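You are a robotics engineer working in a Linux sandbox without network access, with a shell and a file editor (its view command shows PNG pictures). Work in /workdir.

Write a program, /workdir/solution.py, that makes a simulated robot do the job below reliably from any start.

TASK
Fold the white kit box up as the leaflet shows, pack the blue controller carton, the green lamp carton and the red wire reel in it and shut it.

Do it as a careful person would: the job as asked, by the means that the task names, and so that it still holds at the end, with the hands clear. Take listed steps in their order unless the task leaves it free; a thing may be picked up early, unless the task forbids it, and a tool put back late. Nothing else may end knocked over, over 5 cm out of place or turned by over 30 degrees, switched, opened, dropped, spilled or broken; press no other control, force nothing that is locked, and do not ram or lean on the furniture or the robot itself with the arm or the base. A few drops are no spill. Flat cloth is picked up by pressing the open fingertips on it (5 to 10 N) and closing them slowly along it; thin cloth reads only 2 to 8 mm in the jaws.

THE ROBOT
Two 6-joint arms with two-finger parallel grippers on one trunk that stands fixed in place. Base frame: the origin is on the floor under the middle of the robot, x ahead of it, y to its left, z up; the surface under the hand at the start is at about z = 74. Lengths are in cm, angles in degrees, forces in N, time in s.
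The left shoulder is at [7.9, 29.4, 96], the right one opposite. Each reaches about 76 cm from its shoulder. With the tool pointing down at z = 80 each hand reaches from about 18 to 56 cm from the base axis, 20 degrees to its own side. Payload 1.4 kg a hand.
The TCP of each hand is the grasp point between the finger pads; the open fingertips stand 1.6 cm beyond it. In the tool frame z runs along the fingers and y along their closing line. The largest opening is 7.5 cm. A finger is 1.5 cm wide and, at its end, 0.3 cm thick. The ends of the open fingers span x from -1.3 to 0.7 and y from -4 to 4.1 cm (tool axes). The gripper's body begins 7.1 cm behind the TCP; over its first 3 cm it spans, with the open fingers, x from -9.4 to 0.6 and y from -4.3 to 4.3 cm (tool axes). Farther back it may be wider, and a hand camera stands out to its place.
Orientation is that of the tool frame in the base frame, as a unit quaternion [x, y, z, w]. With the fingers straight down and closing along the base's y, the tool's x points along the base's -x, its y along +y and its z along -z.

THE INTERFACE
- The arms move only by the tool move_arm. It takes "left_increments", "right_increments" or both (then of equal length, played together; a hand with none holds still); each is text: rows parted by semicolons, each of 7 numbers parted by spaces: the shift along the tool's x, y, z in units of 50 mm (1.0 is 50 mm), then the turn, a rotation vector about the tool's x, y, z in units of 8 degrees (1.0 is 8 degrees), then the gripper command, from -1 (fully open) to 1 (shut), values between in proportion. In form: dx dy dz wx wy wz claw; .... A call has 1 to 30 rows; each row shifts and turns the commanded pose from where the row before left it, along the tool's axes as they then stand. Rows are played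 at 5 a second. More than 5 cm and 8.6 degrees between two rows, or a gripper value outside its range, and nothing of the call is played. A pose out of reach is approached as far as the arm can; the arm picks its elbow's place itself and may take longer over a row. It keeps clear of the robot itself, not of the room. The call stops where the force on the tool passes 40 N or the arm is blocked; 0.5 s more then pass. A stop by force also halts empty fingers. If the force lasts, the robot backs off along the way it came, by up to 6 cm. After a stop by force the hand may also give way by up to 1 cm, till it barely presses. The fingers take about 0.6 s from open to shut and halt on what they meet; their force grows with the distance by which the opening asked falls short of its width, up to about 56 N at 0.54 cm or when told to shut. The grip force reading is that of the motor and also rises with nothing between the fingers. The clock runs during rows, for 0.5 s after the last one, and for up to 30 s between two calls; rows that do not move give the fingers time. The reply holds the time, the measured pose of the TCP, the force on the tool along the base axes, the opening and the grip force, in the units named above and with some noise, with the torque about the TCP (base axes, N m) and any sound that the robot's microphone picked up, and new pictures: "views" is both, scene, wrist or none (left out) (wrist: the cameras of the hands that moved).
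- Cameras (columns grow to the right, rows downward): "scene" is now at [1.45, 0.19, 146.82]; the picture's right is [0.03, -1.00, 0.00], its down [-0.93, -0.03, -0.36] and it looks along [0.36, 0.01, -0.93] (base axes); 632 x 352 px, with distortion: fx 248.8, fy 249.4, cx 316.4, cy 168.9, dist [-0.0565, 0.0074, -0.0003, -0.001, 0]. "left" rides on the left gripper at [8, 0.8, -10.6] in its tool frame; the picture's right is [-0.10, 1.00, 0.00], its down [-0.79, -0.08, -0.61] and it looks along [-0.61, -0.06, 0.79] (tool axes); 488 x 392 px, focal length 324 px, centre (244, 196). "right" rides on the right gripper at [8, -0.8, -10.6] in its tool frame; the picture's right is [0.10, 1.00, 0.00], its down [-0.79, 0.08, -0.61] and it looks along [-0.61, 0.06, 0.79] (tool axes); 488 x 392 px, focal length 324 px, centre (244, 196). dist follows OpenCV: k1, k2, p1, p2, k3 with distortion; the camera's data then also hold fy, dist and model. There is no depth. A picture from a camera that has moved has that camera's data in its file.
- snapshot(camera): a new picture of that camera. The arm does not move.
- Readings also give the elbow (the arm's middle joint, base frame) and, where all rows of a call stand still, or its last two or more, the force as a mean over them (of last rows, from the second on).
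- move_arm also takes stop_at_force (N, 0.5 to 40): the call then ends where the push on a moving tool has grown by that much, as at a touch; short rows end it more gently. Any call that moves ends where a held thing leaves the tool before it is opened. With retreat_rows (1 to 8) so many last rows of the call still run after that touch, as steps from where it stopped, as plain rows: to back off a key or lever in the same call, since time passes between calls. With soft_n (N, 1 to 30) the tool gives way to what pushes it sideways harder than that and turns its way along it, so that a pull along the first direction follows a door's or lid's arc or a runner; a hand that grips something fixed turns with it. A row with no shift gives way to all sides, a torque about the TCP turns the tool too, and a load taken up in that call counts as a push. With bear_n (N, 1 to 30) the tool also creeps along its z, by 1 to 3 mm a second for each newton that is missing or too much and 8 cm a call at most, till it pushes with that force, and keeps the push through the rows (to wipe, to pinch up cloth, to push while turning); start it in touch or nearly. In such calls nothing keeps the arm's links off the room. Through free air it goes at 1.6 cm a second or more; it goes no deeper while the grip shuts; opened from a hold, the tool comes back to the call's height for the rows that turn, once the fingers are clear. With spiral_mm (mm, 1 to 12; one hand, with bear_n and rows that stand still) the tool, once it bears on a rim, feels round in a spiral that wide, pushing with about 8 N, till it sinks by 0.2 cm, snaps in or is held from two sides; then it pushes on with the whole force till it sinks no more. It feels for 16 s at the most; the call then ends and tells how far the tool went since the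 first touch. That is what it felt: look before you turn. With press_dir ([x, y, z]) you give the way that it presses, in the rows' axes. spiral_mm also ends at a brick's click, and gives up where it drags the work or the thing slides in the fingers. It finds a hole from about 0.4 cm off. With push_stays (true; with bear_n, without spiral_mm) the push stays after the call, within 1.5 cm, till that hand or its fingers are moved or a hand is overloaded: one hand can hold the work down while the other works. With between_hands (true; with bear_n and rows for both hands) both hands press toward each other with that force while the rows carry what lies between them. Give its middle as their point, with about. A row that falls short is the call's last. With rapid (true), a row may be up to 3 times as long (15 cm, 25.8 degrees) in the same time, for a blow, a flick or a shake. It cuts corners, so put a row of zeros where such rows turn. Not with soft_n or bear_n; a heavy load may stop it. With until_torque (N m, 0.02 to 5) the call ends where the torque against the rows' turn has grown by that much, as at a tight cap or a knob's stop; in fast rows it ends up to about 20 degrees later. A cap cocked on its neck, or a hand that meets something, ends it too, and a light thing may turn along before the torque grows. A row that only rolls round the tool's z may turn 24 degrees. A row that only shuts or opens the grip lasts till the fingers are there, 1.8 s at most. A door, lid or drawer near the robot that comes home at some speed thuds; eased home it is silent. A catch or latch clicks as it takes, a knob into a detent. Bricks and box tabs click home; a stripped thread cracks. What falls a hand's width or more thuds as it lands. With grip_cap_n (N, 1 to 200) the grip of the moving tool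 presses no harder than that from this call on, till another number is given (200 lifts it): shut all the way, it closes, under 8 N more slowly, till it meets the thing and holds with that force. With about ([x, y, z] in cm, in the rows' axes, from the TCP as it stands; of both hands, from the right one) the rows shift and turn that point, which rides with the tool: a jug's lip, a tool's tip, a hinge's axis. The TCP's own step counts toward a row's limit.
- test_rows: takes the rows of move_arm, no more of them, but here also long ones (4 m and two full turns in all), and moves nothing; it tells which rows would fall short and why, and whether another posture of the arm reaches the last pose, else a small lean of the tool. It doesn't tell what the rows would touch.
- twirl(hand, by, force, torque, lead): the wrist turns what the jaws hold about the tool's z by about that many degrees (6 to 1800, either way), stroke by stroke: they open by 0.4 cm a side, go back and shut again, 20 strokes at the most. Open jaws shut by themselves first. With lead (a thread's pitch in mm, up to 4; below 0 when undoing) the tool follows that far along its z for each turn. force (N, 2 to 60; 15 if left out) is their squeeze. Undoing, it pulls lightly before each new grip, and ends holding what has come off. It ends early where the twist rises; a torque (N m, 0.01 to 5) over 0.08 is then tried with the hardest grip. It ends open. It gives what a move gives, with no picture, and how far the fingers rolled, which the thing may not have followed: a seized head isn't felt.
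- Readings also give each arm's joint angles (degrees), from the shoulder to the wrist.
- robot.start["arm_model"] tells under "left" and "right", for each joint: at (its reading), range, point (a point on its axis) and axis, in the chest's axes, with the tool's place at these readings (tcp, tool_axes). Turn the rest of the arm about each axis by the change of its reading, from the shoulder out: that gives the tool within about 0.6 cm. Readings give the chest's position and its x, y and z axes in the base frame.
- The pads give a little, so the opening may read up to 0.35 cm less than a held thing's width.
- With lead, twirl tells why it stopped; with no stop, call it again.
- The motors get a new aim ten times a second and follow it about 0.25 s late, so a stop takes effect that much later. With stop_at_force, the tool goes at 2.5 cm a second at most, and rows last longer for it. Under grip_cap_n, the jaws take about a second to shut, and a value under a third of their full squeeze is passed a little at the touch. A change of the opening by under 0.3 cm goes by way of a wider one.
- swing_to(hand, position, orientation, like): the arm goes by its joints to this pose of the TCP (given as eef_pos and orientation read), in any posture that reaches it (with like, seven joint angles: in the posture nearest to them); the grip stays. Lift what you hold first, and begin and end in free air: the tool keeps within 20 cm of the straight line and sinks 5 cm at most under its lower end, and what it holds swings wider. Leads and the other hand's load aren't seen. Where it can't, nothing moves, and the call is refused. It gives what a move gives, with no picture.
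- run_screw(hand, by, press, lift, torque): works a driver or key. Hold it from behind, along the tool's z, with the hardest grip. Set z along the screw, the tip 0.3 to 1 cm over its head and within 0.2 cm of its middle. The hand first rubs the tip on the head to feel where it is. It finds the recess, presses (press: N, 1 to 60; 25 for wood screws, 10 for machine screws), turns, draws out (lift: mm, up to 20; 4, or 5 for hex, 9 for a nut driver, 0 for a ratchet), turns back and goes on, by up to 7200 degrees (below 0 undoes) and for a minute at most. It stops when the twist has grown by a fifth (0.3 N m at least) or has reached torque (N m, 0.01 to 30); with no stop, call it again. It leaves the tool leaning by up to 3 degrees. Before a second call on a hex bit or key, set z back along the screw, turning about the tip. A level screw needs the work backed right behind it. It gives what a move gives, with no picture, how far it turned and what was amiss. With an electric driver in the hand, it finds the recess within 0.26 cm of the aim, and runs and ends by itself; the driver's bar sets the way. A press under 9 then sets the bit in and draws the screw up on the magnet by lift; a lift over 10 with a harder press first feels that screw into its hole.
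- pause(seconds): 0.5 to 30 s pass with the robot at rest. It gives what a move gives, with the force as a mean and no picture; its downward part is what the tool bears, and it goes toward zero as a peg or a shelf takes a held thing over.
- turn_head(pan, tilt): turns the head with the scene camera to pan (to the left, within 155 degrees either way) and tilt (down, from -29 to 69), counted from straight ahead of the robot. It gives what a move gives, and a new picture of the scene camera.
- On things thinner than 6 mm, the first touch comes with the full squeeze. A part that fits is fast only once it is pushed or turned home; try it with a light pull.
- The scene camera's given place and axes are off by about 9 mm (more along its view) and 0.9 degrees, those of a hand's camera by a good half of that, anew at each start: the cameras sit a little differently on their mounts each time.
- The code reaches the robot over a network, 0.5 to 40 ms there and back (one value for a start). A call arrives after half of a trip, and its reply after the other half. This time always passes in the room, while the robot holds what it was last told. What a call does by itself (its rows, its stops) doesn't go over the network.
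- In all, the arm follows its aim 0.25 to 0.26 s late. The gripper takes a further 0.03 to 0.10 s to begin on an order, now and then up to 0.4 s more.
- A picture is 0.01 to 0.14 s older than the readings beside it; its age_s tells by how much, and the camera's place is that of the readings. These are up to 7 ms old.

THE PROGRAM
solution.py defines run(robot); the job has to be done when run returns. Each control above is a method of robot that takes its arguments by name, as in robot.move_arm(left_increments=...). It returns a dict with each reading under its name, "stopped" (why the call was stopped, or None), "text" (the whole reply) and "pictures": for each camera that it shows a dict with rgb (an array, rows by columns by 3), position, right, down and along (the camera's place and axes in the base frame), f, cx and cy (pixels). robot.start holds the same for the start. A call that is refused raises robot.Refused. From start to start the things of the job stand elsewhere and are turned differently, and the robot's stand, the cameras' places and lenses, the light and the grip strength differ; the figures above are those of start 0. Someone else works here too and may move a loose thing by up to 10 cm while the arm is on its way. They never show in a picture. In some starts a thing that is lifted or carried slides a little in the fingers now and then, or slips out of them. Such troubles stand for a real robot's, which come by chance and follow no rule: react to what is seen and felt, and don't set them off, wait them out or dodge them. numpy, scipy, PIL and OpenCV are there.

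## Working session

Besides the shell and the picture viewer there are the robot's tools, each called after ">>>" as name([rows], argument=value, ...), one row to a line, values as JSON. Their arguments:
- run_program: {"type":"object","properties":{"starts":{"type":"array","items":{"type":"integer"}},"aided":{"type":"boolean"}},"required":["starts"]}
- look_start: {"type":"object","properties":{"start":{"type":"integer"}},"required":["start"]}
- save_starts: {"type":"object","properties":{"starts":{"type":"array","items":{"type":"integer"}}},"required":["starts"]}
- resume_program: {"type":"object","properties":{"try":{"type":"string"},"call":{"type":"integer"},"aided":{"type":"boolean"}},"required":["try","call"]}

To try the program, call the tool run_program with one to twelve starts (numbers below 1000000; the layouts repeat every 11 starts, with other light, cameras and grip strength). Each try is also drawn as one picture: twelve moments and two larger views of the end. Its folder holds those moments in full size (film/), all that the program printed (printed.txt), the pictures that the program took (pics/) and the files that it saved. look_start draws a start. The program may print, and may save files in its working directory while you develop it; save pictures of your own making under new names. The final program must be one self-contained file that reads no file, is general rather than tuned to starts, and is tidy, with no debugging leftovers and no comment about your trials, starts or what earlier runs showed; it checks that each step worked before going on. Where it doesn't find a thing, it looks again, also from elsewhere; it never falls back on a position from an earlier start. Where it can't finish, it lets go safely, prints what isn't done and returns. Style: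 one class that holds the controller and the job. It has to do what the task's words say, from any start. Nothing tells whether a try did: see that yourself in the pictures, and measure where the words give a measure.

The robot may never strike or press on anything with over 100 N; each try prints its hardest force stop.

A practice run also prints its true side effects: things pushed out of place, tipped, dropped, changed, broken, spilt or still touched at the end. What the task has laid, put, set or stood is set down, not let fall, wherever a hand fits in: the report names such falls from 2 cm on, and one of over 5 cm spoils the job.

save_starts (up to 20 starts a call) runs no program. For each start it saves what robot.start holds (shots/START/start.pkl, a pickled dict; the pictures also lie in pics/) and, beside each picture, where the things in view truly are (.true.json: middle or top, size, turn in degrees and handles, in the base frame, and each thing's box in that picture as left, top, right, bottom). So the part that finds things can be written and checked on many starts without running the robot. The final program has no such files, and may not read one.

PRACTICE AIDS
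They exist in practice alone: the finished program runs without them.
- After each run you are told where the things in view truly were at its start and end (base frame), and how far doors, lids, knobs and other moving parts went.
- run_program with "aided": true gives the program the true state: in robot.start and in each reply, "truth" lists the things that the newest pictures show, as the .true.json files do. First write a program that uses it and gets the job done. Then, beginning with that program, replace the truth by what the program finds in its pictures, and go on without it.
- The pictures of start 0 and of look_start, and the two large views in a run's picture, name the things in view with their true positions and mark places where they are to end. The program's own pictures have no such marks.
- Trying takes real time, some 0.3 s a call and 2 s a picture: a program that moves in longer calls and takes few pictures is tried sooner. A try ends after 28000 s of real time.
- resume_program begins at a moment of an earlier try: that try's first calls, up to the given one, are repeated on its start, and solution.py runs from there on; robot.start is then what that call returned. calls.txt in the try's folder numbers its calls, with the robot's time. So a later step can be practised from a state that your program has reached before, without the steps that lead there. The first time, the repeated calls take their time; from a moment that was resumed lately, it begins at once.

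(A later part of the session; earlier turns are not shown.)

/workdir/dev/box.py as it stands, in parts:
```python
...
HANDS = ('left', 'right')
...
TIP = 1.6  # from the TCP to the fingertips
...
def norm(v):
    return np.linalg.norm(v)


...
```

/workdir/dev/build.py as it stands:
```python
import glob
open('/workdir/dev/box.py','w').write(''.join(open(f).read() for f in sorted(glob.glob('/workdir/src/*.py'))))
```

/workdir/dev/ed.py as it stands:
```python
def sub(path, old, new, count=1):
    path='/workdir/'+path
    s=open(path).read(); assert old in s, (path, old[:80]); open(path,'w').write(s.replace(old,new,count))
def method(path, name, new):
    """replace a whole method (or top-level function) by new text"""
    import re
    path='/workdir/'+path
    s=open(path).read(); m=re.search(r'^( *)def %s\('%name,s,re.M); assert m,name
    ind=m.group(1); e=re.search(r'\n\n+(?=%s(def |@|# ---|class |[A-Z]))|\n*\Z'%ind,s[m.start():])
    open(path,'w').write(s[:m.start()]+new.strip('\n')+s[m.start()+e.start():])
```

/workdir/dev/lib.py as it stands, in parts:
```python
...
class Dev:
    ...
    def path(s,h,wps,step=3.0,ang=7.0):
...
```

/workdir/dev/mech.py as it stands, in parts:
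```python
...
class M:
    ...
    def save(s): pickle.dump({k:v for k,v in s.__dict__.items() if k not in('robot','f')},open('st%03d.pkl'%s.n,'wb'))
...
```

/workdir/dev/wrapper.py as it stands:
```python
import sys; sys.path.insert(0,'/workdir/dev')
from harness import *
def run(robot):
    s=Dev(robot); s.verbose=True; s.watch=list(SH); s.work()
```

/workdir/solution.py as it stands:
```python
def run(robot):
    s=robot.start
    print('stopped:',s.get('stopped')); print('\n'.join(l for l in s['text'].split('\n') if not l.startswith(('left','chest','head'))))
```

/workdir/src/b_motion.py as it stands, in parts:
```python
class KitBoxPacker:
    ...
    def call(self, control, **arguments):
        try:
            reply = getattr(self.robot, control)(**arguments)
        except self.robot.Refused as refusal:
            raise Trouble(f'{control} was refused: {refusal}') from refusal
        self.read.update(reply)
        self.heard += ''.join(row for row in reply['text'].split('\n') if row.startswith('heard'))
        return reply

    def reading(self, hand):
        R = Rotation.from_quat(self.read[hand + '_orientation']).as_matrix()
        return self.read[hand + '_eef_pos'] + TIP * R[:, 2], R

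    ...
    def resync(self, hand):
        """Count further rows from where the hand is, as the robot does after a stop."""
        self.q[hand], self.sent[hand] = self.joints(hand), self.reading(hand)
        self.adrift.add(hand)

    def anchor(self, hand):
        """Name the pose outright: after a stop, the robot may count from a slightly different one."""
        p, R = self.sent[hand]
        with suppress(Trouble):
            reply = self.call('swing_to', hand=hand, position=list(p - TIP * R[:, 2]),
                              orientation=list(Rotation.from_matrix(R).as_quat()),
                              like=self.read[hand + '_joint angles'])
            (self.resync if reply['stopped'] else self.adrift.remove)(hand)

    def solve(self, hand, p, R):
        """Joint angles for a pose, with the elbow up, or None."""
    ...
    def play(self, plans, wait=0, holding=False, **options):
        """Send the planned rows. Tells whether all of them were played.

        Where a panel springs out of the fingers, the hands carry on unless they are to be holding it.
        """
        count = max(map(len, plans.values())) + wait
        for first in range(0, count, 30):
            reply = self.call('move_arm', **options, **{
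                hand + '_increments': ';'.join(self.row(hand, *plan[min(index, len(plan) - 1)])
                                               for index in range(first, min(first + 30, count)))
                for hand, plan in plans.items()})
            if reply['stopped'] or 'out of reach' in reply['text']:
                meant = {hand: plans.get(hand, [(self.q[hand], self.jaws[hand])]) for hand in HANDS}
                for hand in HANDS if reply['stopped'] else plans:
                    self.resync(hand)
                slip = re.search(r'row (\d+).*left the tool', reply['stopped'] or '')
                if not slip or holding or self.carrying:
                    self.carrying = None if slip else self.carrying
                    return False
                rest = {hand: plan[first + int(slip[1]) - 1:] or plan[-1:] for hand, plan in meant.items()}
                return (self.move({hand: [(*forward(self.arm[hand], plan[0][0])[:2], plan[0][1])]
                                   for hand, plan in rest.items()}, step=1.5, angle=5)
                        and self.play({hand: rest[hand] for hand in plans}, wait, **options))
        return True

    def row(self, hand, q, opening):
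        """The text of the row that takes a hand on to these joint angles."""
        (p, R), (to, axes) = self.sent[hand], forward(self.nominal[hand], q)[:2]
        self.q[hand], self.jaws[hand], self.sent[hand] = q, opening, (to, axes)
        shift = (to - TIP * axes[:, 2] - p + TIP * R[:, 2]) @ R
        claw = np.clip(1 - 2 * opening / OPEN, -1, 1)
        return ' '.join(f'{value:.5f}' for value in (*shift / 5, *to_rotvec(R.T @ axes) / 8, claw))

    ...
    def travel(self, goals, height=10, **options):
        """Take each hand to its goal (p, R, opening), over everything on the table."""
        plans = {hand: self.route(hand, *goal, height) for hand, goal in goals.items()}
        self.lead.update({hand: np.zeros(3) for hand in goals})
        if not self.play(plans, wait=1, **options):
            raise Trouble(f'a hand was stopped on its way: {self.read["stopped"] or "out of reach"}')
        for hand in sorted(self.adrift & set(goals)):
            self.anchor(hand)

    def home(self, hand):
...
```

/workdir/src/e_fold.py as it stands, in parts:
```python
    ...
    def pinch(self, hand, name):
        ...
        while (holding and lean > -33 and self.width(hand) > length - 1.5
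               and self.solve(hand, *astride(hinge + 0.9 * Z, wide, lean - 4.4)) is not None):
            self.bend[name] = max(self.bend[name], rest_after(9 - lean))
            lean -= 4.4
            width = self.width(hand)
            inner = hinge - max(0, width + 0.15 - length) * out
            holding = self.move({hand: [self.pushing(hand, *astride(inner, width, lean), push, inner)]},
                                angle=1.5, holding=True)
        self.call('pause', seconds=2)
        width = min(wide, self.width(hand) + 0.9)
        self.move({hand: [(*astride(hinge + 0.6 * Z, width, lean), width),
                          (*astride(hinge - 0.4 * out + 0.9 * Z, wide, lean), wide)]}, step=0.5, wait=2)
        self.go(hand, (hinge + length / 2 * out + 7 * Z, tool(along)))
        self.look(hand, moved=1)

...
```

```bash
cd /workdir; python3 - <<'E'
import sys; sys.path.insert(0,'dev')
from ed import *
sub('src/b_motion.py',"""if row.startswith('heard'))
        return reply""","""if row.startswith('heard'))
        if reply['stopped']:
            for hand in HANDS:
                self.resync(hand)
        return reply""")
sub('src/b_motion.py',"""            reply = self.call('swing_to', hand=hand, position=list(p - TIP * R[:, 2]),
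                              orientation=list(Rotation.from_matrix(R).as_quat()),
                              like=self.read[hand + '_joint angles'])
            (self.resync if reply['stopped'] else self.adrift.remove)(hand)
""","""            reply = self.call('swing_to', hand=hand, position=list(p - TIP * R[:, 2]),
                              orientation=list(Rotation.from_matrix(R).as_quat()),
                              like=self.read[hand + '_joint angles'])
            if not reply['stopped']:
                self.adrift.discard(hand)
""")
sub('src/b_motion.py',"""        count = max(map(len, plans.values())) + wait
""","""        count = max(map(len, plans.values())) + wait
        meant = {hand: plans.get(hand, [(self.q[hand], self.jaws[hand])]) for hand in HANDS}
""")
sub('src/b_motion.py',"""                meant = {hand: plans.get(hand, [(self.q[hand], self.jaws[hand])]) for hand in HANDS}
                for hand in HANDS if reply['stopped'] else plans:
""","""                for hand in plans:
""")
sub('src/b_motion.py',"""        for hand in sorted(self.adrift & set(goals)):
            self.anchor(hand)
""","""        for hand in goals:
            if hand in self.adrift or norm(self.reading(hand)[0] - self.sent[hand][0]) > 1:
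                self.anchor(hand)
""")
sub('src/e_fold.py',"""        self.call('pause', seconds=2)
        width = min(wide""","""        if self.width(hand) > length - 1.5:
            self.call('pause', seconds=2)
        width = min(wide""")
E
python3 dev/build.py; sed -n '/def play/,/return True/p' src/b_motion.py; grep -n "'pause'" src/*.py
```

```text
    def play(self, plans, wait=0, holding=False, **options):
        """Send the planned rows. Tells whether all of them were played.

        Where a panel springs out of the fingers, the hands carry on unless they are to be holding it.
        """
        count = max(map(len, plans.values())) + wait
        meant = {hand: plans.get(hand, [(self.q[hand], self.jaws[hand])]) for hand in HANDS}
        for first in range(0, count, 30):
            reply = self.call('move_arm', **options, **{
                hand + '_increments': ';'.join(self.row(hand, *plan[min(index, len(plan) - 1)])
                                               for index in range(first, min(first + 30, count)))
                for hand, plan in plans.items()})
            if reply['stopped'] or 'out of reach' in reply['text']:
                for hand in plans:
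                    self.resync(hand)
                slip = re.search(r'row (\d+).*left the tool', reply['stopped'] or '')
                if not slip or holding or self.carrying:
                    self.carrying = None if slip else self.carrying
                    return False
                rest = {hand: plan[first + int(slip[1]) - 1:] or plan[-1:] for hand, plan in meant.items()}
                return (self.move({hand: [(*forward(self.arm[hand], plan[0][0])[:2], plan[0][1])]
                                   for hand, plan in rest.items()}, step=1.5, angle=5)
                        and self.play({hand: rest[hand] for hand in plans}, wait, **options))
        return True
src/c_vision.py:6:            self.call('pause', seconds=0.5)
src/e_fold.py:141:            self.call('pause', seconds=2)
src/e_fold.py:173:        self.call('pause', seconds=3)
src/e_fold.py:226:        self.call('pause', seconds=1.5)
src/f_wall.py:46:        self.call('pause', seconds=2)
src/f_wall.py:113:        self.call('pause', seconds=2)
src/f_wall.py:124:        self.call('pause', seconds=4)
src/h_lid.py:20:        self.call('pause', seconds=1.5)
src/h_lid.py:87:        self.call('pause', seconds=3)
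src/h_lid.py:126:        self.call('pause', seconds=10)
```

```bash
cd /workdir; ls tmp | grep -i leaf; ls tmp | wc -l
```

```text
19
```

```bash
cd /workdir; python3 - <<'E'
from PIL import Image
im=Image.open('runs/091_start106/pics/2119_scene.png'); print(im.size)
im.crop((225,0,375,105)).resize((1200,840),Image.LANCZOS).save('tmp/a.png')
E
```

```text
(632, 352)
```

View /workdir/tmp/a.png

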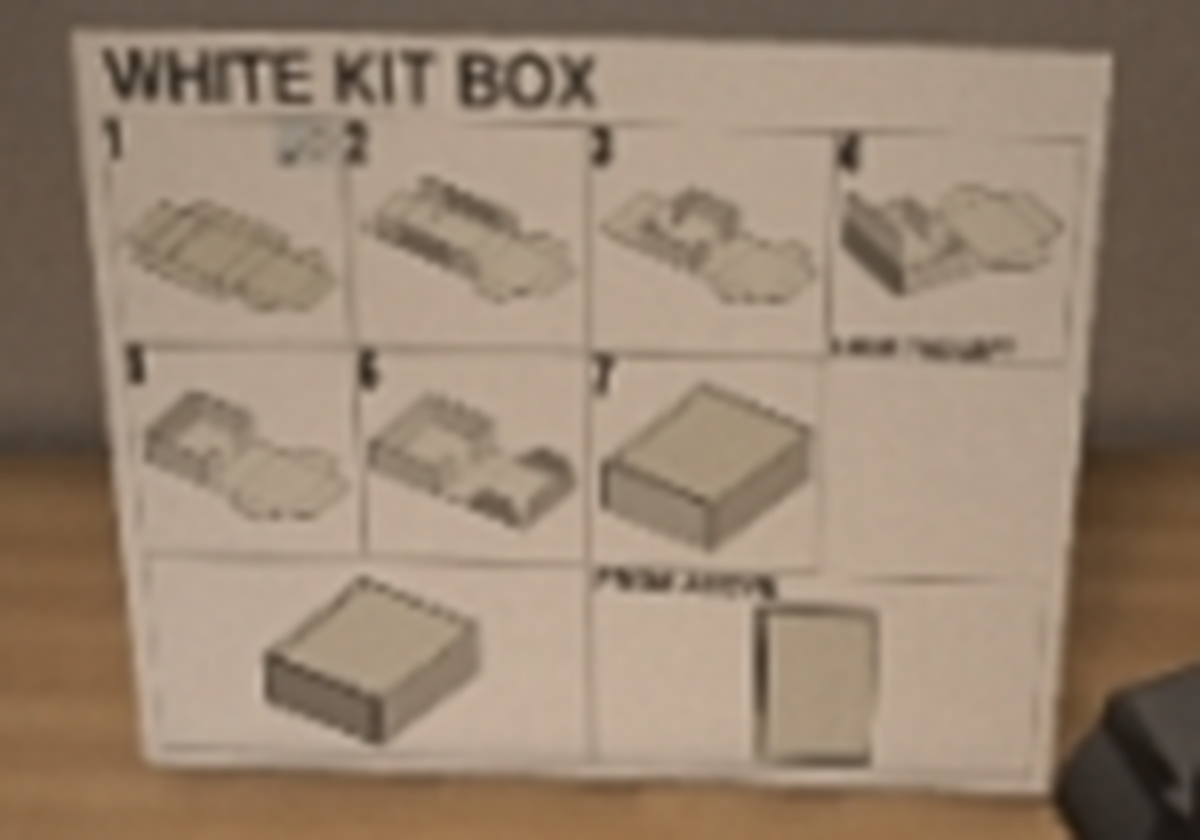

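```bash
cd /workdir; cp dev/wrapper.py solution.py; cp dev/box.py dev/box_094.py; df -h /workdir | tail -1; du -sh runs
```

```text
/dev/vda        252G   22G   60G  27% /
21G	runs
```

>>> run_program(starts=[108,109,110,111,112,113,114,115,116,117,118,119], aided=true)

```text
start 108: the program ran to its end; ended at 1421 s after 902 calls; force stops 0; side effects: none; picture: runs/094_start108/film.png
truly, at the start (base frame, cm): white kit box middle [52.8, -9.4, 74.1], turned -26.0 degrees; blue controller carton middle [35.3, 11.2, 74.9], turned 138.0 degrees; white kit box inside top [52.9, -9.2, 74.3], turned -26.0 degrees; green lamp carton middle [34.2, 0.1, 74.9], turned 168.0 degrees; red wire reel middle [30.2, -31.0, 74.9], turned 76.0 degrees; white kit box left front ear middle [38.6, -12.7, 74.1], turned to -0.0 degrees (shut 90.0, open 0.0); white kit box left side middle [42.7, -4.4, 74.1], turned to -0.0 degrees (shut 90.0, open 0.0); white kit box inner wall middle [46.1, -22.8, 74.1], turned to -0.0 degrees (shut 90.0, open 0.0); white kit box wall top middle [47.4, -20.2, 74.1], turned to -0.0 degrees (shut 90.0, open 0.0); white kit box left back ear middle [46.8, 3.8, 74.1], turned to 0.0 degrees (shut 90.0, open 0.0); white kit box front wall middle [48.7, -17.6, 74.1], turned to -0.0 degrees (shut 90.0, open 0.0); white kit box left lid wing middle [51.8, 11.5, 74.1], turned to 0.0 degrees (shut 90.0, open 0.0); white kit box right front ear middle [58.7, -22.6, 74.1], turned to -0.0 degrees (shut 90.0, open 0.0); white kit box back wall middle [56.9, -1.1, 74.1], turned to -0.0 degrees (shut 90.0, open 0.0); white kit box lid middle [60.8, 6.7, 74.1], turned to -0.0 degrees (shut 90.0, open 0.0); white kit box right side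 middle [62.8, -14.3, 74.1], turned to -0.0 degrees (shut 90.0, open 0.0)
truly, at the end (base frame, cm): white kit box middle [36.6, 2.4, 74.1], turned 179.0 degrees; blue controller carton middle [40.7, 1.6, 75.2], turned 90.0 degrees; white kit box inside top [36.6, 2.2, 74.3], turned 179.0 degrees; green lamp carton middle [33.4, 4.4, 75.2], turned 178.0 degrees; red wire reel middle [33.2, -0.6, 75.2], turned -174.0 degrees; white kit box wall top middle [36.7, 8.7, 79.3], turned to 84.1 degrees (shut 90.0, open 0.0); white kit box front wall middle [36.7, 9.1, 76.7], turned to 89.5 degrees (shut 90.0, open 0.0); white kit box inner wall middle [36.7, 8.3, 76.8], turned to 95.1 degrees (shut 90.0, open 0.0); white kit box lid flap middle [36.7, 7.9, 76.5], turned to 84.6 degrees (shut 90.0, open 0.0); white kit box back wall middle [36.5, -4.4, 76.7], turned to 87.7 degrees (shut 90.0, open 0.0); white kit box right back ear middle [30.7, -3.9, 76.7], turned to 89.7 degrees (shut 90.0, open 0.0); white kit box left back ear middle [42.3, -4.0, 76.7], turned to 89.5 degrees (shut 90.0, open 0.0); white kit box lid middle [36.6, 1.7, 78.9], turned to 95.1 degrees (shut 90.0, open 0.0); white kit box right side middle [28.0, 2.5, 76.7], turned to 89.8 degrees (shut 90.0, open 0.0); white kit box left side middle [45.3, 2.3, 76.7], turned to 90.0 degrees (shut 90.0, open 0.0); white kit box left lid wing middle [44.7, 1.8, 77.0], turned to 94.3 degrees (shut 90.0, open 0.0)
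truly, parts that move: white kit box left front ear turns from 90 (shut) to 0 (open) degrees: -0 at the start, -49.9 to 156.1 on the way, 89.6 at the end; white kit box left side turns from 90 (shut) to 0 (open) degrees: -0 at the start, -0 to 152.5 on the way, 90 at the end; white kit box inner wall turns from 90 (shut) to 0 (open) degrees: -0 at the start, -0.1 to 107.4 on the way, 95.1 at the end; white kit box wall top turns from 90 (shut) to 0 (open) degrees: -0 at the start, -0.8 to 96.4 on the way, 84.1 at the end; white kit box left back ear turns from 90 (shut) to 0 (open) degrees: 0 at the start, -49.9 to 158.1 on the way, 89.5 at the end; white kit box front wall turns from 90 (shut) to 0 (open) degrees: -0 at the start, -2.6 to 90.7 on the way, 89.5 at the end; white kit box left lid wing turns from 90 (shut) to 0 (open) degrees: 0 at the start, 0 to 166 on the way, 94.3 at the end; white kit box right front ear turns from 90 (shut) to 0 (open) degrees: -0 at the start, -41.3 to 159.8 on the way, 89.6 at the end

start 109: the program ran to its end; ended at 674 s after 428 calls; force stops 0; side effects: none; picture: runs/094_start109/film.png
truly, at the start (base frame, cm): white kit box middle [41.7, -10.6, 74.1], turned -49.0 degrees; blue controller carton middle [23.9, 26.0, 74.9], turned -136.0 degrees; white kit box inside top [41.8, -10.5, 74.3], turned -49.0 degrees; green lamp carton middle [31.6, -44.0, 74.9], turned -171.0 degrees; red wire reel middle [43.5, -38.0, 74.9], turned -107.0 degrees; white kit box left side middle [34.4, -2.1, 74.1], turned to -0.0 degrees (shut 90.0, open 0.0); white kit box left front ear middle [27.4, -8.1, 74.1], turned to -0.0 degrees (shut 90.0, open 0.0); white kit box left back ear middle [41.4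, 3.8, 74.1], turned to 0.0 degrees (shut 90.0, open 0.0); white kit box front wall middle [34.6, -16.6, 74.1], turned to -0.0 degrees (shut 90.0, open 0.0); white kit box wall top middle [32.5, -18.5, 74.1], turned to -0.0 degrees (shut 90.0, open 0.0); white kit box back wall middle [48.7, -4.6, 74.1], turned to -0.0 degrees (shut 90.0, open 0.0); white kit box inner wall middle [30.3, -20.4, 74.1], turned to -0.0 degrees (shut 90.0, open 0.0); white kit box left lid wing middle [49.0, 8.9, 74.1], turned to 0.0 degrees (shut 90.0, open 0.0); white kit box right front ear middle [41.9, -25.2, 74.1], turned to -0.0 degrees (shut 90.0, open 0.0); white kit box lid middle [55.3, 1.0, 74.1], turned to -0.0 degrees (shut 90.0, open 0.0); white kit box right side middle [49.0, -19.2, 74.1], turned to -0.0 degrees (shut 90.0, open 0.0)
truly, at the end (base frame, cm): white kit box middle [36.3, 3.3, 74.2], turned -179.0 degrees; blue controller carton middle [28.3, 37.2, 74.9], turned -180.0 degrees; white kit box inside top [36.3, 3.1, 74.3], turned -179.0 degrees; green lamp carton middle [31.6, -44.0, 74.9], turned -171.0 degrees; red wire reel middle [43.5, -38.0, 74.9], turned -107.0 degrees; white kit box lid flap middle [36.6, -22.9, 74.2], turned to 0.0 degrees (shut 90.0, open 0.0); white kit box inner wall middle [36.2, 18.2, 74.2], turned to -0.0 degrees (shut 90.0, open 0.0); white kit box right lid wing middle [26.4, -15.0, 74.2], turned to 0.1 degrees (shut 90.0, open 0.0); white kit box wall top middle [36.2, 15.4, 74.2], turned to -0.0 degrees (shut 90.0, open 0.0); white kit box lid middle [36.5, -14.6, 74.2], turned to 0.2 degrees (shut 90.0, open 0.0); white kit box right front ear middle [26.1, 12.2, 76.6], turned to -25.4 degrees (shut 90.0, open 0.0);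 white kit box front wall middle [36.2, 12.5, 74.2], turned to 0.5 degrees (shut 90.0, open 0.0); white kit box left lid wing middle [46.6, -14.8, 74.2], turned to 0.2 degrees (shut 90.0, open 0.0); white kit box left front ear middle [42.1, 9.8, 76.8], turned to 87.6 degrees (shut 90.0, open 0.0); white kit box right back ear middle [26.4, -5.7, 76.6], turned to -25.4 degrees (shut 90.0, open 0.0); white kit box back wall middle [36.4, -5.9, 74.2], turned to -0.0 degrees (shut 90.0, open 0.0)
truly, parts that move: white kit box left side turns from 90 (shut) to 0 (open) degrees: -0 at the start, -0 to 149.7 on the way, 88 at the end; white kit box left front ear turns from 90 (shut) to 0 (open) degrees: -0 at the start, -39.4 to 157.3 on the way, 87.6 at the end; white kit box left back ear turns from 90 (shut) to 0 (open) degrees: 0 at the start, -39.3 to 0.4 on the way, -17.2 at the end; white kit box front wall turns from 90 (shut) to 0 (open) degrees: -0 at the start, -0 to 0.9 on the way, 0.5 at the end; white kit box wall top turns from 90 (shut) to 0 (open) degrees: -0 at the start, -0 to -0 on the way, -0 at the end; white kit box back wall turns from 90 (shut) to 0 (open) degrees: -0 at the start, -0.6 to 0.5 on the way, -0 at the end; white kit box inner wall turns from 90 (shut) to 0 (open) degrees: -0 at the start, -0 to -0 on the way, -0 at the end; white kit box left lid wing turns from 90 (shut) to 0 (open) degrees: 0 at the start, 0 to 0.2 on the way, 0.2 at the end
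FAILED the right front ear is out of reach

start 110: the program ran to its end; ended at 1463 s after 944 calls; force stops 1, the hardest at 40 N; side effects: none; picture: runs/094_start110/film.png
truly, at the start (base frame, cm): white kit box middle [41.4, 5.3, 74.1], turned -72.0 degrees; blue controller carton middle [48.2, 29.4, 74.9], turned 101.0 degrees; white kit box inside top [41.6, 5.4, 74.3], turned -72.0 degrees; green lamp carton middle [53.8, -11.6, 74.9], turned 55.0 degrees; red wire reel middle [38.1, -16.1, 74.9], turned -119.0 degrees; white kit box left front ear middle [29.2, 13.2, 74.1], turned to -0.0 degrees (shut 90.0, open 0.0); white kit box inner wall middle [27.1, 0.8, 74.1], turned to -0.0 degrees (shut 90.0, open 0.0); white kit box right front ear middle [36.0, -8.1, 74.1], turned to -0.0 degrees (shut 90.0, open 0.0); white kit box wall top middle [29.9, 1.7, 74.1], turned to -0.0 degrees (shut 90.0, open 0.0); white kit box left side middle [38.0, 16.0, 74.1], turned to -0.0 degrees (shut 90.0, open 0.0); white kit box front wall middle [32.6, 2.5, 74.1], turned to -0.0 degrees (shut 90.0, open 0.0); white kit box right side middle [44.8, -5.4, 74.1], turned to -0.0 degrees (shut 90.0, open 0.0); white kit box left back ear middle [46.8, 18.8, 74.1], turned to 0.0 degrees (shut 90.0, open 0.0); white kit box back wall middle [50.2, 8.1, 74.1], turned to -0.0 degrees (shut 90.0, open 0.0); white kit box left lid wing middle [55.7, 20.4, 74.1], turned to 0.0 degrees (shut 90.0, open 0.0); white kit box right back ear middle [53.5, -2.6, 74.1], turned to 0.0 degrees (shut 90.0, open 0.0)
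truly, at the end (base frame, cm): white kit box middle [36.6, 2.1, 74.1], turned -179.0 degrees; blue controller carton middle [40.5, 1.7, 75.2], turned 93.0 degrees; white kit box inside top [36.6, 2.0, 74.3], turned -179.0 degrees; green lamp carton middle [33.4, 4.4, 75.2], turned 0.0 degrees; red wire reel middle [32.9, -0.7, 75.2], turned -35.0 degrees; white kit box wall top middle [36.5, 8.5, 79.3], turned to 87.0 degrees (shut 90.0, open 0.0); white kit box front wall middle [36.5, 8.8, 76.7], turned to 89.4 degrees (shut 90.0, open 0.0); white kit box inner wall middle [36.5, 8.1, 76.8], turned to 92.2 degrees (shut 90.0, open 0.0); white kit box lid flap middle [36.5, 7.7, 76.5], turned to 84.4 degrees (shut 90.0, open 0.0); white kit box back wall middle [36.7, -4.6, 76.7], turned to 87.7 degrees (shut 90.0, open 0.0); white kit box right back ear middle [30.9, -4.3, 76.7], turned to 89.7 degrees (shut 90.0, open 0.0); white kit box left back ear middle [42.5, -4.1, 76.7], turned to 89.5 degrees (shut 90.0, open 0.0); white kit box lid middle [36.6, 1.4, 78.9], turned to 95.3 degrees (shut 90.0, open 0.0); white kit box right side middle [27.9, 2.0, 76.7], turned to 89.8 degrees (shut 90.0, open 0.0); white kit box left side middle [45.2, 2.3, 76.7], turned to 90.0 degrees (shut 90.0, open 0.0); white kit box left lid wing middle [44.8, 1.8, 77.0], turned to 90.0 degrees (shut 90.0, open 0.0)
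truly, parts that move: white kit box left front ear turns from 90 (shut) to 0 (open) degrees: -0 at the start, -52.6 to 157.2 on the way, 89.6 at the end; white kit box inner wall turns from 90 (shut) to 0 (open) degrees: -0 at the start, -0 to 108.4 on the way, 92.2 at the end; white kit box right front ear turns from 90 (shut) to 0 (open) degrees: -0 at the start, -28.4 to 159.1 on the way, 89.6 at the end; white kit box wall top turns from 90 (shut) to 0 (open) degrees: -0 at the start, -0.8 to 97.4 on the way, 87 at the end; white kit box left side turns from 90 (shut) to 0 (open) degrees: -0 at the start, -0 to 153.2 on the way, 90 at the end; white kit box front wall turns from 90 (shut) to 0 (open) degrees: -0 at the start, -1.5 to 90.6 on the way, 89.4 at the end; white kit box right side turns from 90 (shut) to 0 (open) degrees: -0 at the start, -0 to 147.1 on the way, 89.8 at the end; white kit box left back ear turns from 90 (shut) to 0 (open) degrees: 0 at the start, -52.6 to 158.2 on the way, 89.5 at the end

start 111: the program ran to its end; ended at 1534 s after 1025 calls; force stops 4, the hardest at 40 N; side effects: none; picture: runs/094_start111/film.png
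truly, at the start (base frame, cm): white kit box middle [33.1, 9.7, 74.1], turned -116.0 degrees; blue controller carton middle [40.9, 30.2, 74.9], turned -129.0 degrees; white kit box inside top [33.2, 9.6, 74.3], turned -116.0 degrees; green lamp carton middle [27.9, -28.6, 74.9], turned 153.0 degrees; red wire reel middle [37.9, -25.3, 74.9], turned -120.0 degrees; white kit box right back ear middle [36.4, -4.4, 74.1], turned to 0.0 degrees (shut 90.0, open 0.0); white kit box front wall middle [24.8, 13.8, 74.1], turned to -0.0 degrees (shut 90.0, open 0.0); white kit box left side middle [38.0, 19.8, 74.1], turned to -0.0 degrees (shut 90.0, open 0.0); white kit box right side middle [28.2, -0.4, 74.1], turned to -0.0 degrees (shut 90.0, open 0.0); white kit box wall top middle [22.2, 15.0, 74.1], turned to -0.0 degrees (shut 90.0, open 0.0); white kit box left front ear middle [29.7, 23.8, 74.1], turned to -0.0 degrees (shut 90.0, open 0.0); white kit box inner wall middle [19.6, 16.3, 74.1], turned to -0.0 degrees (shut 90.0, open 0.0); white kit box right lid wing middle [45.0, -7.4, 74.1], turned to 0.0 degrees (shut 90.0, open 0.0); white kit box back wall middle [41.4, 5.7, 74.1], turned to -0.0 degrees (shut 90.0, open 0.0); white kit box left back ear middle [46.2, 15.8, 74.1], turned to 0.0 degrees (shut 90.0, open 0.0); white kit box right front ear middle [19.9, 3.7, 74.1], turned to -0.0 degrees (shut 90.0, open 0.0)
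truly, at the end (base frame, cm): white kit box middle [36.6, 2.3, 74.1], turned -180.0 degrees; blue controller carton middle [40.3, 2.0, 75.2], turned 90.0 degrees; white kit box inside top [36.6, 2.1, 74.3], turned -180.0 degrees; green lamp carton middle [33.6, 4.5, 75.2], turned -179.0 degrees; red wire reel middle [32.9, -0.3, 75.2], turned -25.0 degrees; white kit box wall top middle [36.5, 8.7, 79.3], turned to 83.4 degrees (shut 90.0, open 0.0); white kit box front wall middle [36.5, 9.0, 76.7], turned to 89.5 degrees (shut 90.0, open 0.0); white kit box inner wall middle [36.5, 8.3, 76.8], turned to 95.8 degrees (shut 90.0, open 0.0); white kit box lid flap middle [36.6, 7.8, 76.5], turned to 84.6 degrees (shut 90.0, open 0.0); white kit box back wall middle [36.6, -4.5, 76.7], turned to 87.7 degrees (shut 90.0, open 0.0); white kit box right back ear middle [30.8, -4.0, 76.7], turned to 89.5 degrees (shut 90.0, open 0.0); white kit box lid middle [36.6, 1.6, 78.9], turned to 95.2 degrees (shut 90.0, open 0.0); white kit box left back ear middle [42.4, -4.0, 76.7], turned to 89.5 degrees (shut 90.0, open 0.0); white kit box right side middle [27.9, 2.3, 76.7], turned to 90.0 degrees (shut 90.0, open 0.0); white kit box left side middle [45.2, 2.3, 76.7], turned to 89.9 degrees (shut 90.0, open 0.0); white kit box left lid wing middle [44.7, 1.8, 77.0], turned to 92.1 degrees (shut 90.0, open 0.0)
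truly, parts that move: white kit box right back ear turns from 90 (shut) to 0 (open) degrees: 0 at the start, -53.4 to 158.8 on the way, 89.5 at the end; white kit box front wall turns from 90 (shut) to 0 (open) degrees: -0 at the start, -0.3 to 91.1 on the way, 89.5 at the end; white kit box left side turns from 90 (shut) to 0 (open) degrees: -0 at the start, -0 to 147.3 on the way, 89.9 at the end; white kit box right side turns from 90 (shut) to 0 (open) degrees: -0 at the start, -0 to 153.4 on the way, 90 at the end; white kit box wall top turns from 90 (shut) to 0 (open) degrees: -0 at the start, -0.9 to 86.5 on the way, 83.4 at the end; white kit box left front ear turns from 90 (shut) to 0 (open) degrees: -0 at the start, -29.3 to 153.2 on the way, 89.6 at the end; white kit box inner wall turns from 90 (shut) to 0 (open) degrees: -0 at the start, -0 to 109.2 on the way, 95.8 at the end; white kit box right lid wing turns from 90 (shut) to 0 (open) degrees: 0 at the start, 0 to 161.7 on the way, 91.8 at the end

start 112: the program ran to its end; ended at 1524 s after 983 calls; force stops 0; side effects: none; picture: runs/094_start112/film.png
truly, at the start (base frame, cm): white kit box middle [37.2, 7.1, 74.1], turned -94.0 degrees; blue controller carton middle [22.4, 28.5, 74.9], turned -149.0 degrees; white kit box inside top [37.4, 7.1, 74.3], turned -94.0 degrees; green lamp carton middle [21.5, -28.6, 74.9], turned -104.0 degrees; red wire reel middle [54.5, -27.0, 74.9], turned -81.0 degrees; white kit box front wall middle [28.0, 7.7, 74.1], turned to -0.0 degrees (shut 90.0, open 0.0); white kit box wall top middle [25.1, 7.8, 74.1], turned to -0.0 degrees (shut 90.0, open 0.0); white kit box inner wall middle [22.3, 8.0, 74.1], turned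 to -0.0 degrees (shut 90.0, open 0.0); white kit box left front ear middle [28.7, 18.8, 74.1], turned to -0.0 degrees (shut 90.0, open 0.0); white kit box left side middle [37.9, 18.3, 74.1], turned to -0.0 degrees (shut 90.0, open 0.0); white kit box right front ear middle [27.3, -3.5, 74.1], turned to -0.0 degrees (shut 90.0, open 0.0); white kit box right side middle [36.5, -4.1, 74.1], turned to -0.0 degrees (shut 90.0, open 0.0); white kit box back wall middle [46.4, 6.5, 74.1], turned to -0.0 degrees (shut 90.0, open 0.0); white kit box left back ear middle [47.1, 17.7, 74.1], turned to 0.0 degrees (shut 90.0, open 0.0); white kit box right back ear middle [45.7, -4.6, 74.1], turned to 0.0 degrees (shut 90.0, open 0.0); white kit box lid middle [55.1, 6.0, 74.1], turned to -0.0 degrees (shut 90.0, open 0.0)
truly, at the end (base frame, cm): white kit box middle [35.1, 2.6, 74.1], turned -179.0 degrees; blue controller carton middle [38.8, 1.8, 75.2], turned 91.0 degrees; white kit box inside top [35.1, 2.4, 74.3], turned -179.0 degrees; green lamp carton middle [31.8, 4.8, 75.2], turned 180.0 degrees; red wire reel middle [31.5, 0.2, 75.2], turned -63.0 degrees; white kit box wall top middle [35.0, 8.9, 79.3], turned to 87.6 degrees (shut 90.0, open 0.0); white kit box front wall middle [35.0, 9.3, 76.7], turned to 89.4 degrees (shut 90.0, open 0.0); white kit box inner wall middle [35.0, 8.5, 76.8], turned to 91.6 degrees (shut 90.0, open 0.0); white kit box lid flap middle [35.0, 8.1, 76.5], turned to 84.5 degrees (shut 90.0, open 0.0); white kit box back wall middle [35.2, -4.2, 76.7], turned to 87.7 degrees (shut 90.0, open 0.0); white kit box right back ear middle [29.4, -3.9, 76.7], turned to 89.6 degrees (shut 90.0, open 0.0); white kit box lid middle [35.1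, 1.9, 78.9], turned to 95.3 degrees (shut 90.0, open 0.0); white kit box left back ear middle [41.0, -3.7, 76.7], turned to 89.5 degrees (shut 90.0, open 0.0); white kit box right side middle [26.4, 2.4, 76.7], turned to 89.8 degrees (shut 90.0, open 0.0); white kit box left side middle [43.8, 2.7, 76.7], turned to 90.0 degrees (shut 90.0, open 0.0); white kit box left lid wing middle [43.1, 2.2, 77.0], turned to 95.1 degrees (shut 90.0, open 0.0)
truly, parts that move: white kit box front wall turns from 90 (shut) to 0 (open) degrees: -0 at the start, -0.7 to 90.6 on the way, 89.4 at the end; white kit box wall top turns from 90 (shut) to 0 (open) degrees: -0 at the start, -0.2 to 97.4 on the way, 87.6 at the end; white kit box inner wall turns from 90 (shut) to 0 (open) degrees: -0 at the start, -0 to 97.6 on the way, 91.6 at the end; white kit box left front ear turns from 90 (shut) to 0 (open) degrees: -0 at the start, -58.2 to 154.5 on the way, 89.6 at the end; white kit box left side turns from 90 (shut) to 0 (open) degrees: -0 at the start, -0 to 154.8 on the way, 90 at the end; white kit box right front ear turns from 90 (shut) to 0 (open) degrees: -0 at the start, -44 to 159 on the way, 89.6 at the end; white kit box right side turns from 90 (shut) to 0 (open) degrees: -0 at the start, -0 to 150.9 on the way, 89.8 at the end; white kit box back wall turns from 90 (shut) to 0 (open) degrees: -0 at the start, -1.8 to 90.5 on the way, 87.7 at the end

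start 113: the program ran to its end; ended at 1417 s after 905 calls; force stops 0; side effects: none; picture: runs/094_start113/film.png
truly, at the start (base frame, cm): white kit box middle [40.3, 4.3, 74.1], turned -65.0 degrees; blue controller carton middle [36.7, 26.3, 74.9], turned -105.0 degrees; white kit box inside top [40.5, 4.4, 74.3], turned -65.0 degrees; green lamp carton middle [39.8, -20.7, 74.9], turned -94.0 degrees; red wire reel middle [55.1, -15.4, 74.9], turned -40.0 degrees; white kit box left side middle [35.6, 14.5, 74.1], turned to -0.0 degrees (shut 90.0, open 0.0); white kit box left back ear middle [44.0, 18.3, 74.1], turned to 0.0 degrees (shut 90.0, open 0.0); white kit box left front ear middle [27.2, 10.6, 74.1], turned to -0.0 degrees (shut 90.0, open 0.0); white kit box back wall middle [48.7, 8.2, 74.1], turned to -0.0 degrees (shut 90.0, open 0.0); white kit box left lid wing middle [52.7, 21.1, 74.1], turned to 0.0 degrees (shut 90.0, open 0.0); white kit box front wall middle [32.0, 0.5, 74.1], turned to -0.0 degrees (shut 90.0, open 0.0); white kit box wall top middle [29.3, -0.7, 74.1], turned to -0.0 degrees (shut 90.0, open 0.0); white kit box inner wall middle [26.8, -1.9, 74.1], turned to -0.0 degrees (shut 90.0, open 0.0); white kit box lid middle [56.6, 11.8, 74.1], turned to -0.0 degrees (shut 90.0, open 0.0); white kit box right side middle [45.0, -5.8, 74.1], turned to -0.0 degrees (shut 90.0, open 0.0); white kit box right back ear middle [53.4, -2.0, 74.1], turned to 0.0 degrees (shut 90.0, open 0.0)
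truly, at the end (base frame, cm): white kit box middle [36.2, 2.3, 74.1], turned -178.0 degrees; blue controller carton middle [39.9, 2.0, 75.2], turned 93.0 degrees; white kit box inside top [36.2, 2.1, 74.3], turned -178.0 degrees; green lamp carton middle [32.9, 4.6, 75.2], turned -177.0 degrees; red wire reel middle [32.9, -0.9, 75.2], turned 156.0 degrees; white kit box wall top middle [35.9, 8.6, 79.3], turned to 83.8 degrees (shut 90.0, open 0.0); white kit box front wall middle [35.9, 8.9, 76.7], turned to 89.5 degrees (shut 90.0, open 0.0); white kit box inner wall middle [35.9, 8.2, 76.8], turned to 95.4 degrees (shut 90.0, open 0.0); white kit box lid flap middle [35.9, 7.8, 76.6], turned to 85.1 degrees (shut 90.0, open 0.0); white kit box right back ear middle [30.6, -4.3, 76.7], turned to 89.7 degrees (shut 90.0, open 0.0); white kit box back wall middle [36.5, -4.5, 76.7], turned to 87.7 degrees (shut 90.0, open 0.0); white kit box lid middle [36.2, 1.6, 79.0], turned to 94.6 degrees (shut 90.0, open 0.0); white kit box right side middle [27.5, 1.9, 76.7], turned to 89.6 degrees (shut 90.0, open 0.0); white kit box left back ear middle [42.2, -3.8, 76.7], turned to 89.5 degrees (shut 90.0, open 0.0); white kit box right lid wing middle [28.1, 1.4, 77.1], turned to 92.0 degrees (shut 90.0, open 0.0); white kit box left side middle [44.8, 2.6, 76.7], turned to 89.8 degrees (shut 90.0, open 0.0)
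truly, parts that move: white kit box left side turns from 90 (shut) to 0 (open) degrees: -0 at the start, -0 to 150 on the way, 89.8 at the end; white kit box left back ear turns from 90 (shut) to 0 (open) degrees: 0 at the start, -40.5 to 153.7 on the way, 89.5 at the end; white kit box left front ear turns from 90 (shut) to 0 (open) degrees: -0 at the start, -40.5 to 155.2 on the way, 89.6 at the end; white kit box back wall turns from 90 (shut) to 0 (open) degrees: -0 at the start, -2 to 90.5 on the way, 87.7 at the end; white kit box left lid wing turns from 90 (shut) to 0 (open) degrees: 0 at the start, 0 to 163.7 on the way, 93.1 at the end; white kit box front wall turns from 90 (shut) to 0 (open) degrees: -0 at the start, -0.2 to 91.7 on the way, 89.5 at the end; white kit box wall top turns from 90 (shut) to 0 (open) degrees: -0 at the start, -1.4 to 87.1 on the way, 83.8 at the end; white kit box inner wall turns from 90 (shut) to 0 (open) degrees: -0 at the start, -0.1 to 107.8 on the way, 95.4 at the end

start 114: the program ran to its end; ended at 1502 s after 962 calls; force stops 1, the hardest at 40 N; side effects: none; picture: runs/094_start114/film.png
truly, at the start (base frame, cm): white kit box middle [42.5, 12.9, 74.1], turned -117.0 degrees; blue controller carton middle [47.0, 43.5, 74.9], turned 15.0 degrees; white kit box inside top [42.7, 12.9, 74.3], turned -117.0 degrees; green lamp carton middle [42.5, -18.1, 74.9], turned -95.0 degrees; red wire reel middle [56.6, -14.8, 74.9], turned 71.0 degrees; white kit box wall top middle [31.7, 18.4, 74.1], turned to -0.0 degrees (shut 90.0, open 0.0); white kit box inner wall middle [29.2, 19.7, 74.1], turned to -0.0 degrees (shut 90.0, open 0.0); white kit box front wall middle [34.3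, 17.1, 74.1], turned to -0.0 degrees (shut 90.0, open 0.0); white kit box left front ear middle [39.4, 27.1, 74.1], turned to -0.0 degrees (shut 90.0, open 0.0); white kit box left side middle [47.6, 22.9, 74.1], turned to -0.0 degrees (shut 90.0, open 0.0); white kit box right front ear middle [29.2, 7.1, 74.1], turned to -0.0 degrees (shut 90.0, open 0.0); white kit box right side middle [37.5, 2.9, 74.1], turned to -0.0 degrees (shut 90.0, open 0.0); white kit box back wall middle [50.8, 8.8, 74.1], turned to -0.0 degrees (shut 90.0, open 0.0); white kit box left back ear middle [55.8, 18.8, 74.1], turned to 0.0 degrees (shut 90.0, open 0.0); white kit box right back ear middle [45.7, -1.2, 74.1], turned to 0.0 degrees (shut 90.0, open 0.0); white kit box lid middle [58.5, 4.8, 74.1], turned to -0.0 degrees (shut 90.0, open 0.0)
truly, at the end (base frame, cm): white kit box middle [35.8, 1.5, 74.1], turned -180.0 degrees; blue controller carton middle [39.5, 1.1, 75.2], turned -89.0 degrees; white kit box inside top [35.8, 1.3, 74.3], turned -180.0 degrees; green lamp carton middle [33.1, 3.4, 75.2], turned 180.0 degrees; red wire reel middle [32.2, -1.3, 75.2], turned -99.0 degrees; white kit box wall top middle [35.8, 7.8, 79.3], turned to 83.3 degrees (shut 90.0, open 0.0); white kit box front wall middle [35.8, 8.2, 76.7], turned to 89.5 degrees (shut 90.0, open 0.0); white kit box inner wall middle [35.8, 7.5, 76.8], turned to 95.8 degrees (shut 90.0, open 0.0); white kit box lid flap middle [35.8, 7.0, 76.9], turned to 86.2 degrees (shut 90.0, open 0.0); white kit box back wall middle [35.8, -5.3, 76.7], turned to 87.6 degrees (shut 90.0, open 0.0); white kit box right back ear middle [30.0, -4.9, 76.7], turned to 89.4 degrees (shut 90.0, open 0.0); white kit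 box left back ear middle [41.6, -4.8, 76.7], turned to 89.4 degrees (shut 90.0, open 0.0); white kit box lid middle [35.8, 0.8, 79.1], turned to 93.5 degrees (shut 90.0, open 0.0); white kit box right side middle [27.1, 1.4, 76.7], turned to 89.7 degrees (shut 90.0, open 0.0); white kit box right lid wing middle [27.7, 1.0, 77.2], turned to 93.2 degrees (shut 90.0, open 0.0); white kit box left lid wing middle [44.0, 1.1, 77.2], turned to 90.0 degrees (shut 90.0, open 0.0)
truly, parts that move: white kit box wall top turns from 90 (shut) to 0 (open) degrees: -0 at the start, -0.6 to 90.7 on the way, 83.3 at the end; white kit box inner wall turns from 90 (shut) to 0 (open) degrees: -0 at the start, -0 to 108.7 on the way, 95.8 at the end; white kit box front wall turns from 90 (shut) to 0 (open) degrees: -0 at the start, -0.4 to 91 on the way, 89.5 at the end; white kit box left front ear turns from 90 (shut) to 0 (open) degrees: -0 at the start, -42.2 to 155.8 on the way, 89.6 at the end; white kit box left side turns from 90 (shut) to 0 (open) degrees: -0 at the start, -0 to 150.4 on the way, 89.6 at the end; white kit box right front ear turns from 90 (shut) to 0 (open) degrees: -0 at the start, -49 to 159 on the way, 89.6 at the end; white kit box right side turns from 90 (shut) to 0 (open) degrees: -0 at the start, -0 to 152.2 on the way, 89.7 at the end; white kit box back wall turns from 90 (shut) to 0 (open) degrees: -0 at the start, -2.4 to 90.5 on the way, 87.6 at the end

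start 115: the program ran to its end; ended at 1529 s after 973 calls; force stops 0; side effects: none; picture: runs/094_start115/film.png
truly, at the start (base frame, cm): white kit box middle [43.0, 6.1, 74.1], turned -113.0 degrees; blue controller carton middle [37.4, 38.9, 74.9], turned 71.0 degrees; white kit box inside top [43.1, 6.0, 74.3], turned -113.0 degrees; green lamp carton middle [31.7, -10.3, 74.9], turned 168.0 degrees; red wire reel middle [46.1, -22.6, 74.9], turned -59.0 degrees; white kit box inner wall middle [29.2, 11.9, 74.1], turned to -0.0 degrees (shut 90.0, open 0.0); white kit box wall top middle [31.8, 10.8, 74.1], turned to -0.0 degrees (shut 90.0, open 0.0); white kit box front wall middle [34.4, 9.7, 74.1], turned to -0.0 degrees (shut 90.0, open 0.0); white kit box left front ear middle [38.8, 20.0, 74.1], turned to -0.0 degrees (shut 90.0, open 0.0); white kit box right front ear middle [30.1, -0.7, 74.1], turned to -0.0 degrees (shut 90.0, open 0.0); white kit box right side middle [38.6, -4.3, 74.1], turned to -0.0 degrees (shut 90.0, open 0.0); white kit box left side middle [47.3, 16.4, 74.1], turned to -0.0 degrees (shut 90.0, open 0.0); white kit box right back ear middle [47.1, -7.8, 74.1], turned to 0.0 degrees (shut 90.0, open 0.0); white kit box back wall middle [51.5, 2.5, 74.1], turned to -0.0 degrees (shut 90.0, open 0.0); white kit box left back ear middle [55.8, 12.9, 74.1], turned to 0.0 degrees (shut 90.0, open 0.0); white kit box right lid wing middle [55.9, -10.3, 74.1], turned to 0.0 degrees (shut 90.0, open 0.0)
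truly, at the end (base frame, cm): white kit box middle [37.1, 2.2, 74.1], turned -178.0 degrees; blue controller carton middle [40.9, 1.9, 75.2], turned -89.0 degrees; white kit box inside top [37.1, 2.0, 74.3], turned -178.0 degrees; green lamp carton middle [34.0, 4.4, 75.2], turned -179.0 degrees; red wire reel middle [33.9, -1.0, 75.2], turned 39.0 degrees; white kit box wall top middle [36.9, 8.5, 79.3], turned to 82.9 degrees (shut 90.0, open 0.0); white kit box front wall middle [36.9, 8.9, 76.7], turned to 89.5 degrees (shut 90.0, open 0.0); white kit box inner wall middle [36.9, 8.2, 76.8], turned to 96.2 degrees (shut 90.0, open 0.0); white kit box lid flap middle [37.0, 7.7, 76.7], turned to 85.6 degrees (shut 90.0, open 0.0); white kit box right back ear middle [31.5, -4.3, 76.7], turned to 89.5 degrees (shut 90.0, open 0.0); white kit box back wall middle [37.3, -4.6, 76.7], turned to 87.7 degrees (shut 90.0, open 0.0); white kit box lid middle [37.1, 1.5, 79.0], turned to 94.2 degrees (shut 90.0, open 0.0); white kit box left back ear middle [43.1, -4.0, 76.7], turned to 89.5 degrees (shut 90.0, open 0.0); white kit box right side middle [28.5, 1.9, 76.7], turned to 89.8 degrees (shut 90.0, open 0.0); white kit box right lid wing middle [29.0, 1.5, 77.1], turned to 93.3 degrees (shut 90.0, open 0.0); white kit box left lid wing middle [45.2, 2.0, 77.1], turned to 94.6 degrees (shut 90.0, open 0.0)
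truly, parts that move: white kit box inner wall turns from 90 (shut) to 0 (open) degrees: -0 at the start, -0 to 102.9 on the way, 96.2 at the end; white kit box wall top turns from 90 (shut) to 0 (open) degrees: -0 at the start, -0.5 to 86.2 on the way, 82.9 at the end; white kit box front wall turns from 90 (shut) to 0 (open) degrees: -0 at the start, -0.4 to 90.9 on the way, 89.5 at the end; white kit box left front ear turns from 90 (shut) to 0 (open) degrees: -0 at the start, -41.7 to 152.9 on the way, 89.6 at the end; white kit box right front ear turns from 90 (shut) to 0 (open) degrees: -0 at the start, -59.7 to 159.6 on the way, 89.6 at the end; white kit box right side turns from 90 (shut) to 0 (open) degrees: -0 at the start, -0 to 155.3 on the way, 89.8 at the end; white kit box left side turns from 90 (shut) to 0 (open) degrees: -0 at the start, -0 to 150.3 on the way, 89.7 at the end; white kit box right back ear turns from 90 (shut) to 0 (open) degrees: 0 at the start, -59.6 to 159.5 on the way, 89.5 at the end

start 116: the program ran to its end; ended at 1473 s after 921 calls; force stops 0; side effects: none; picture: runs/094_start116/film.png
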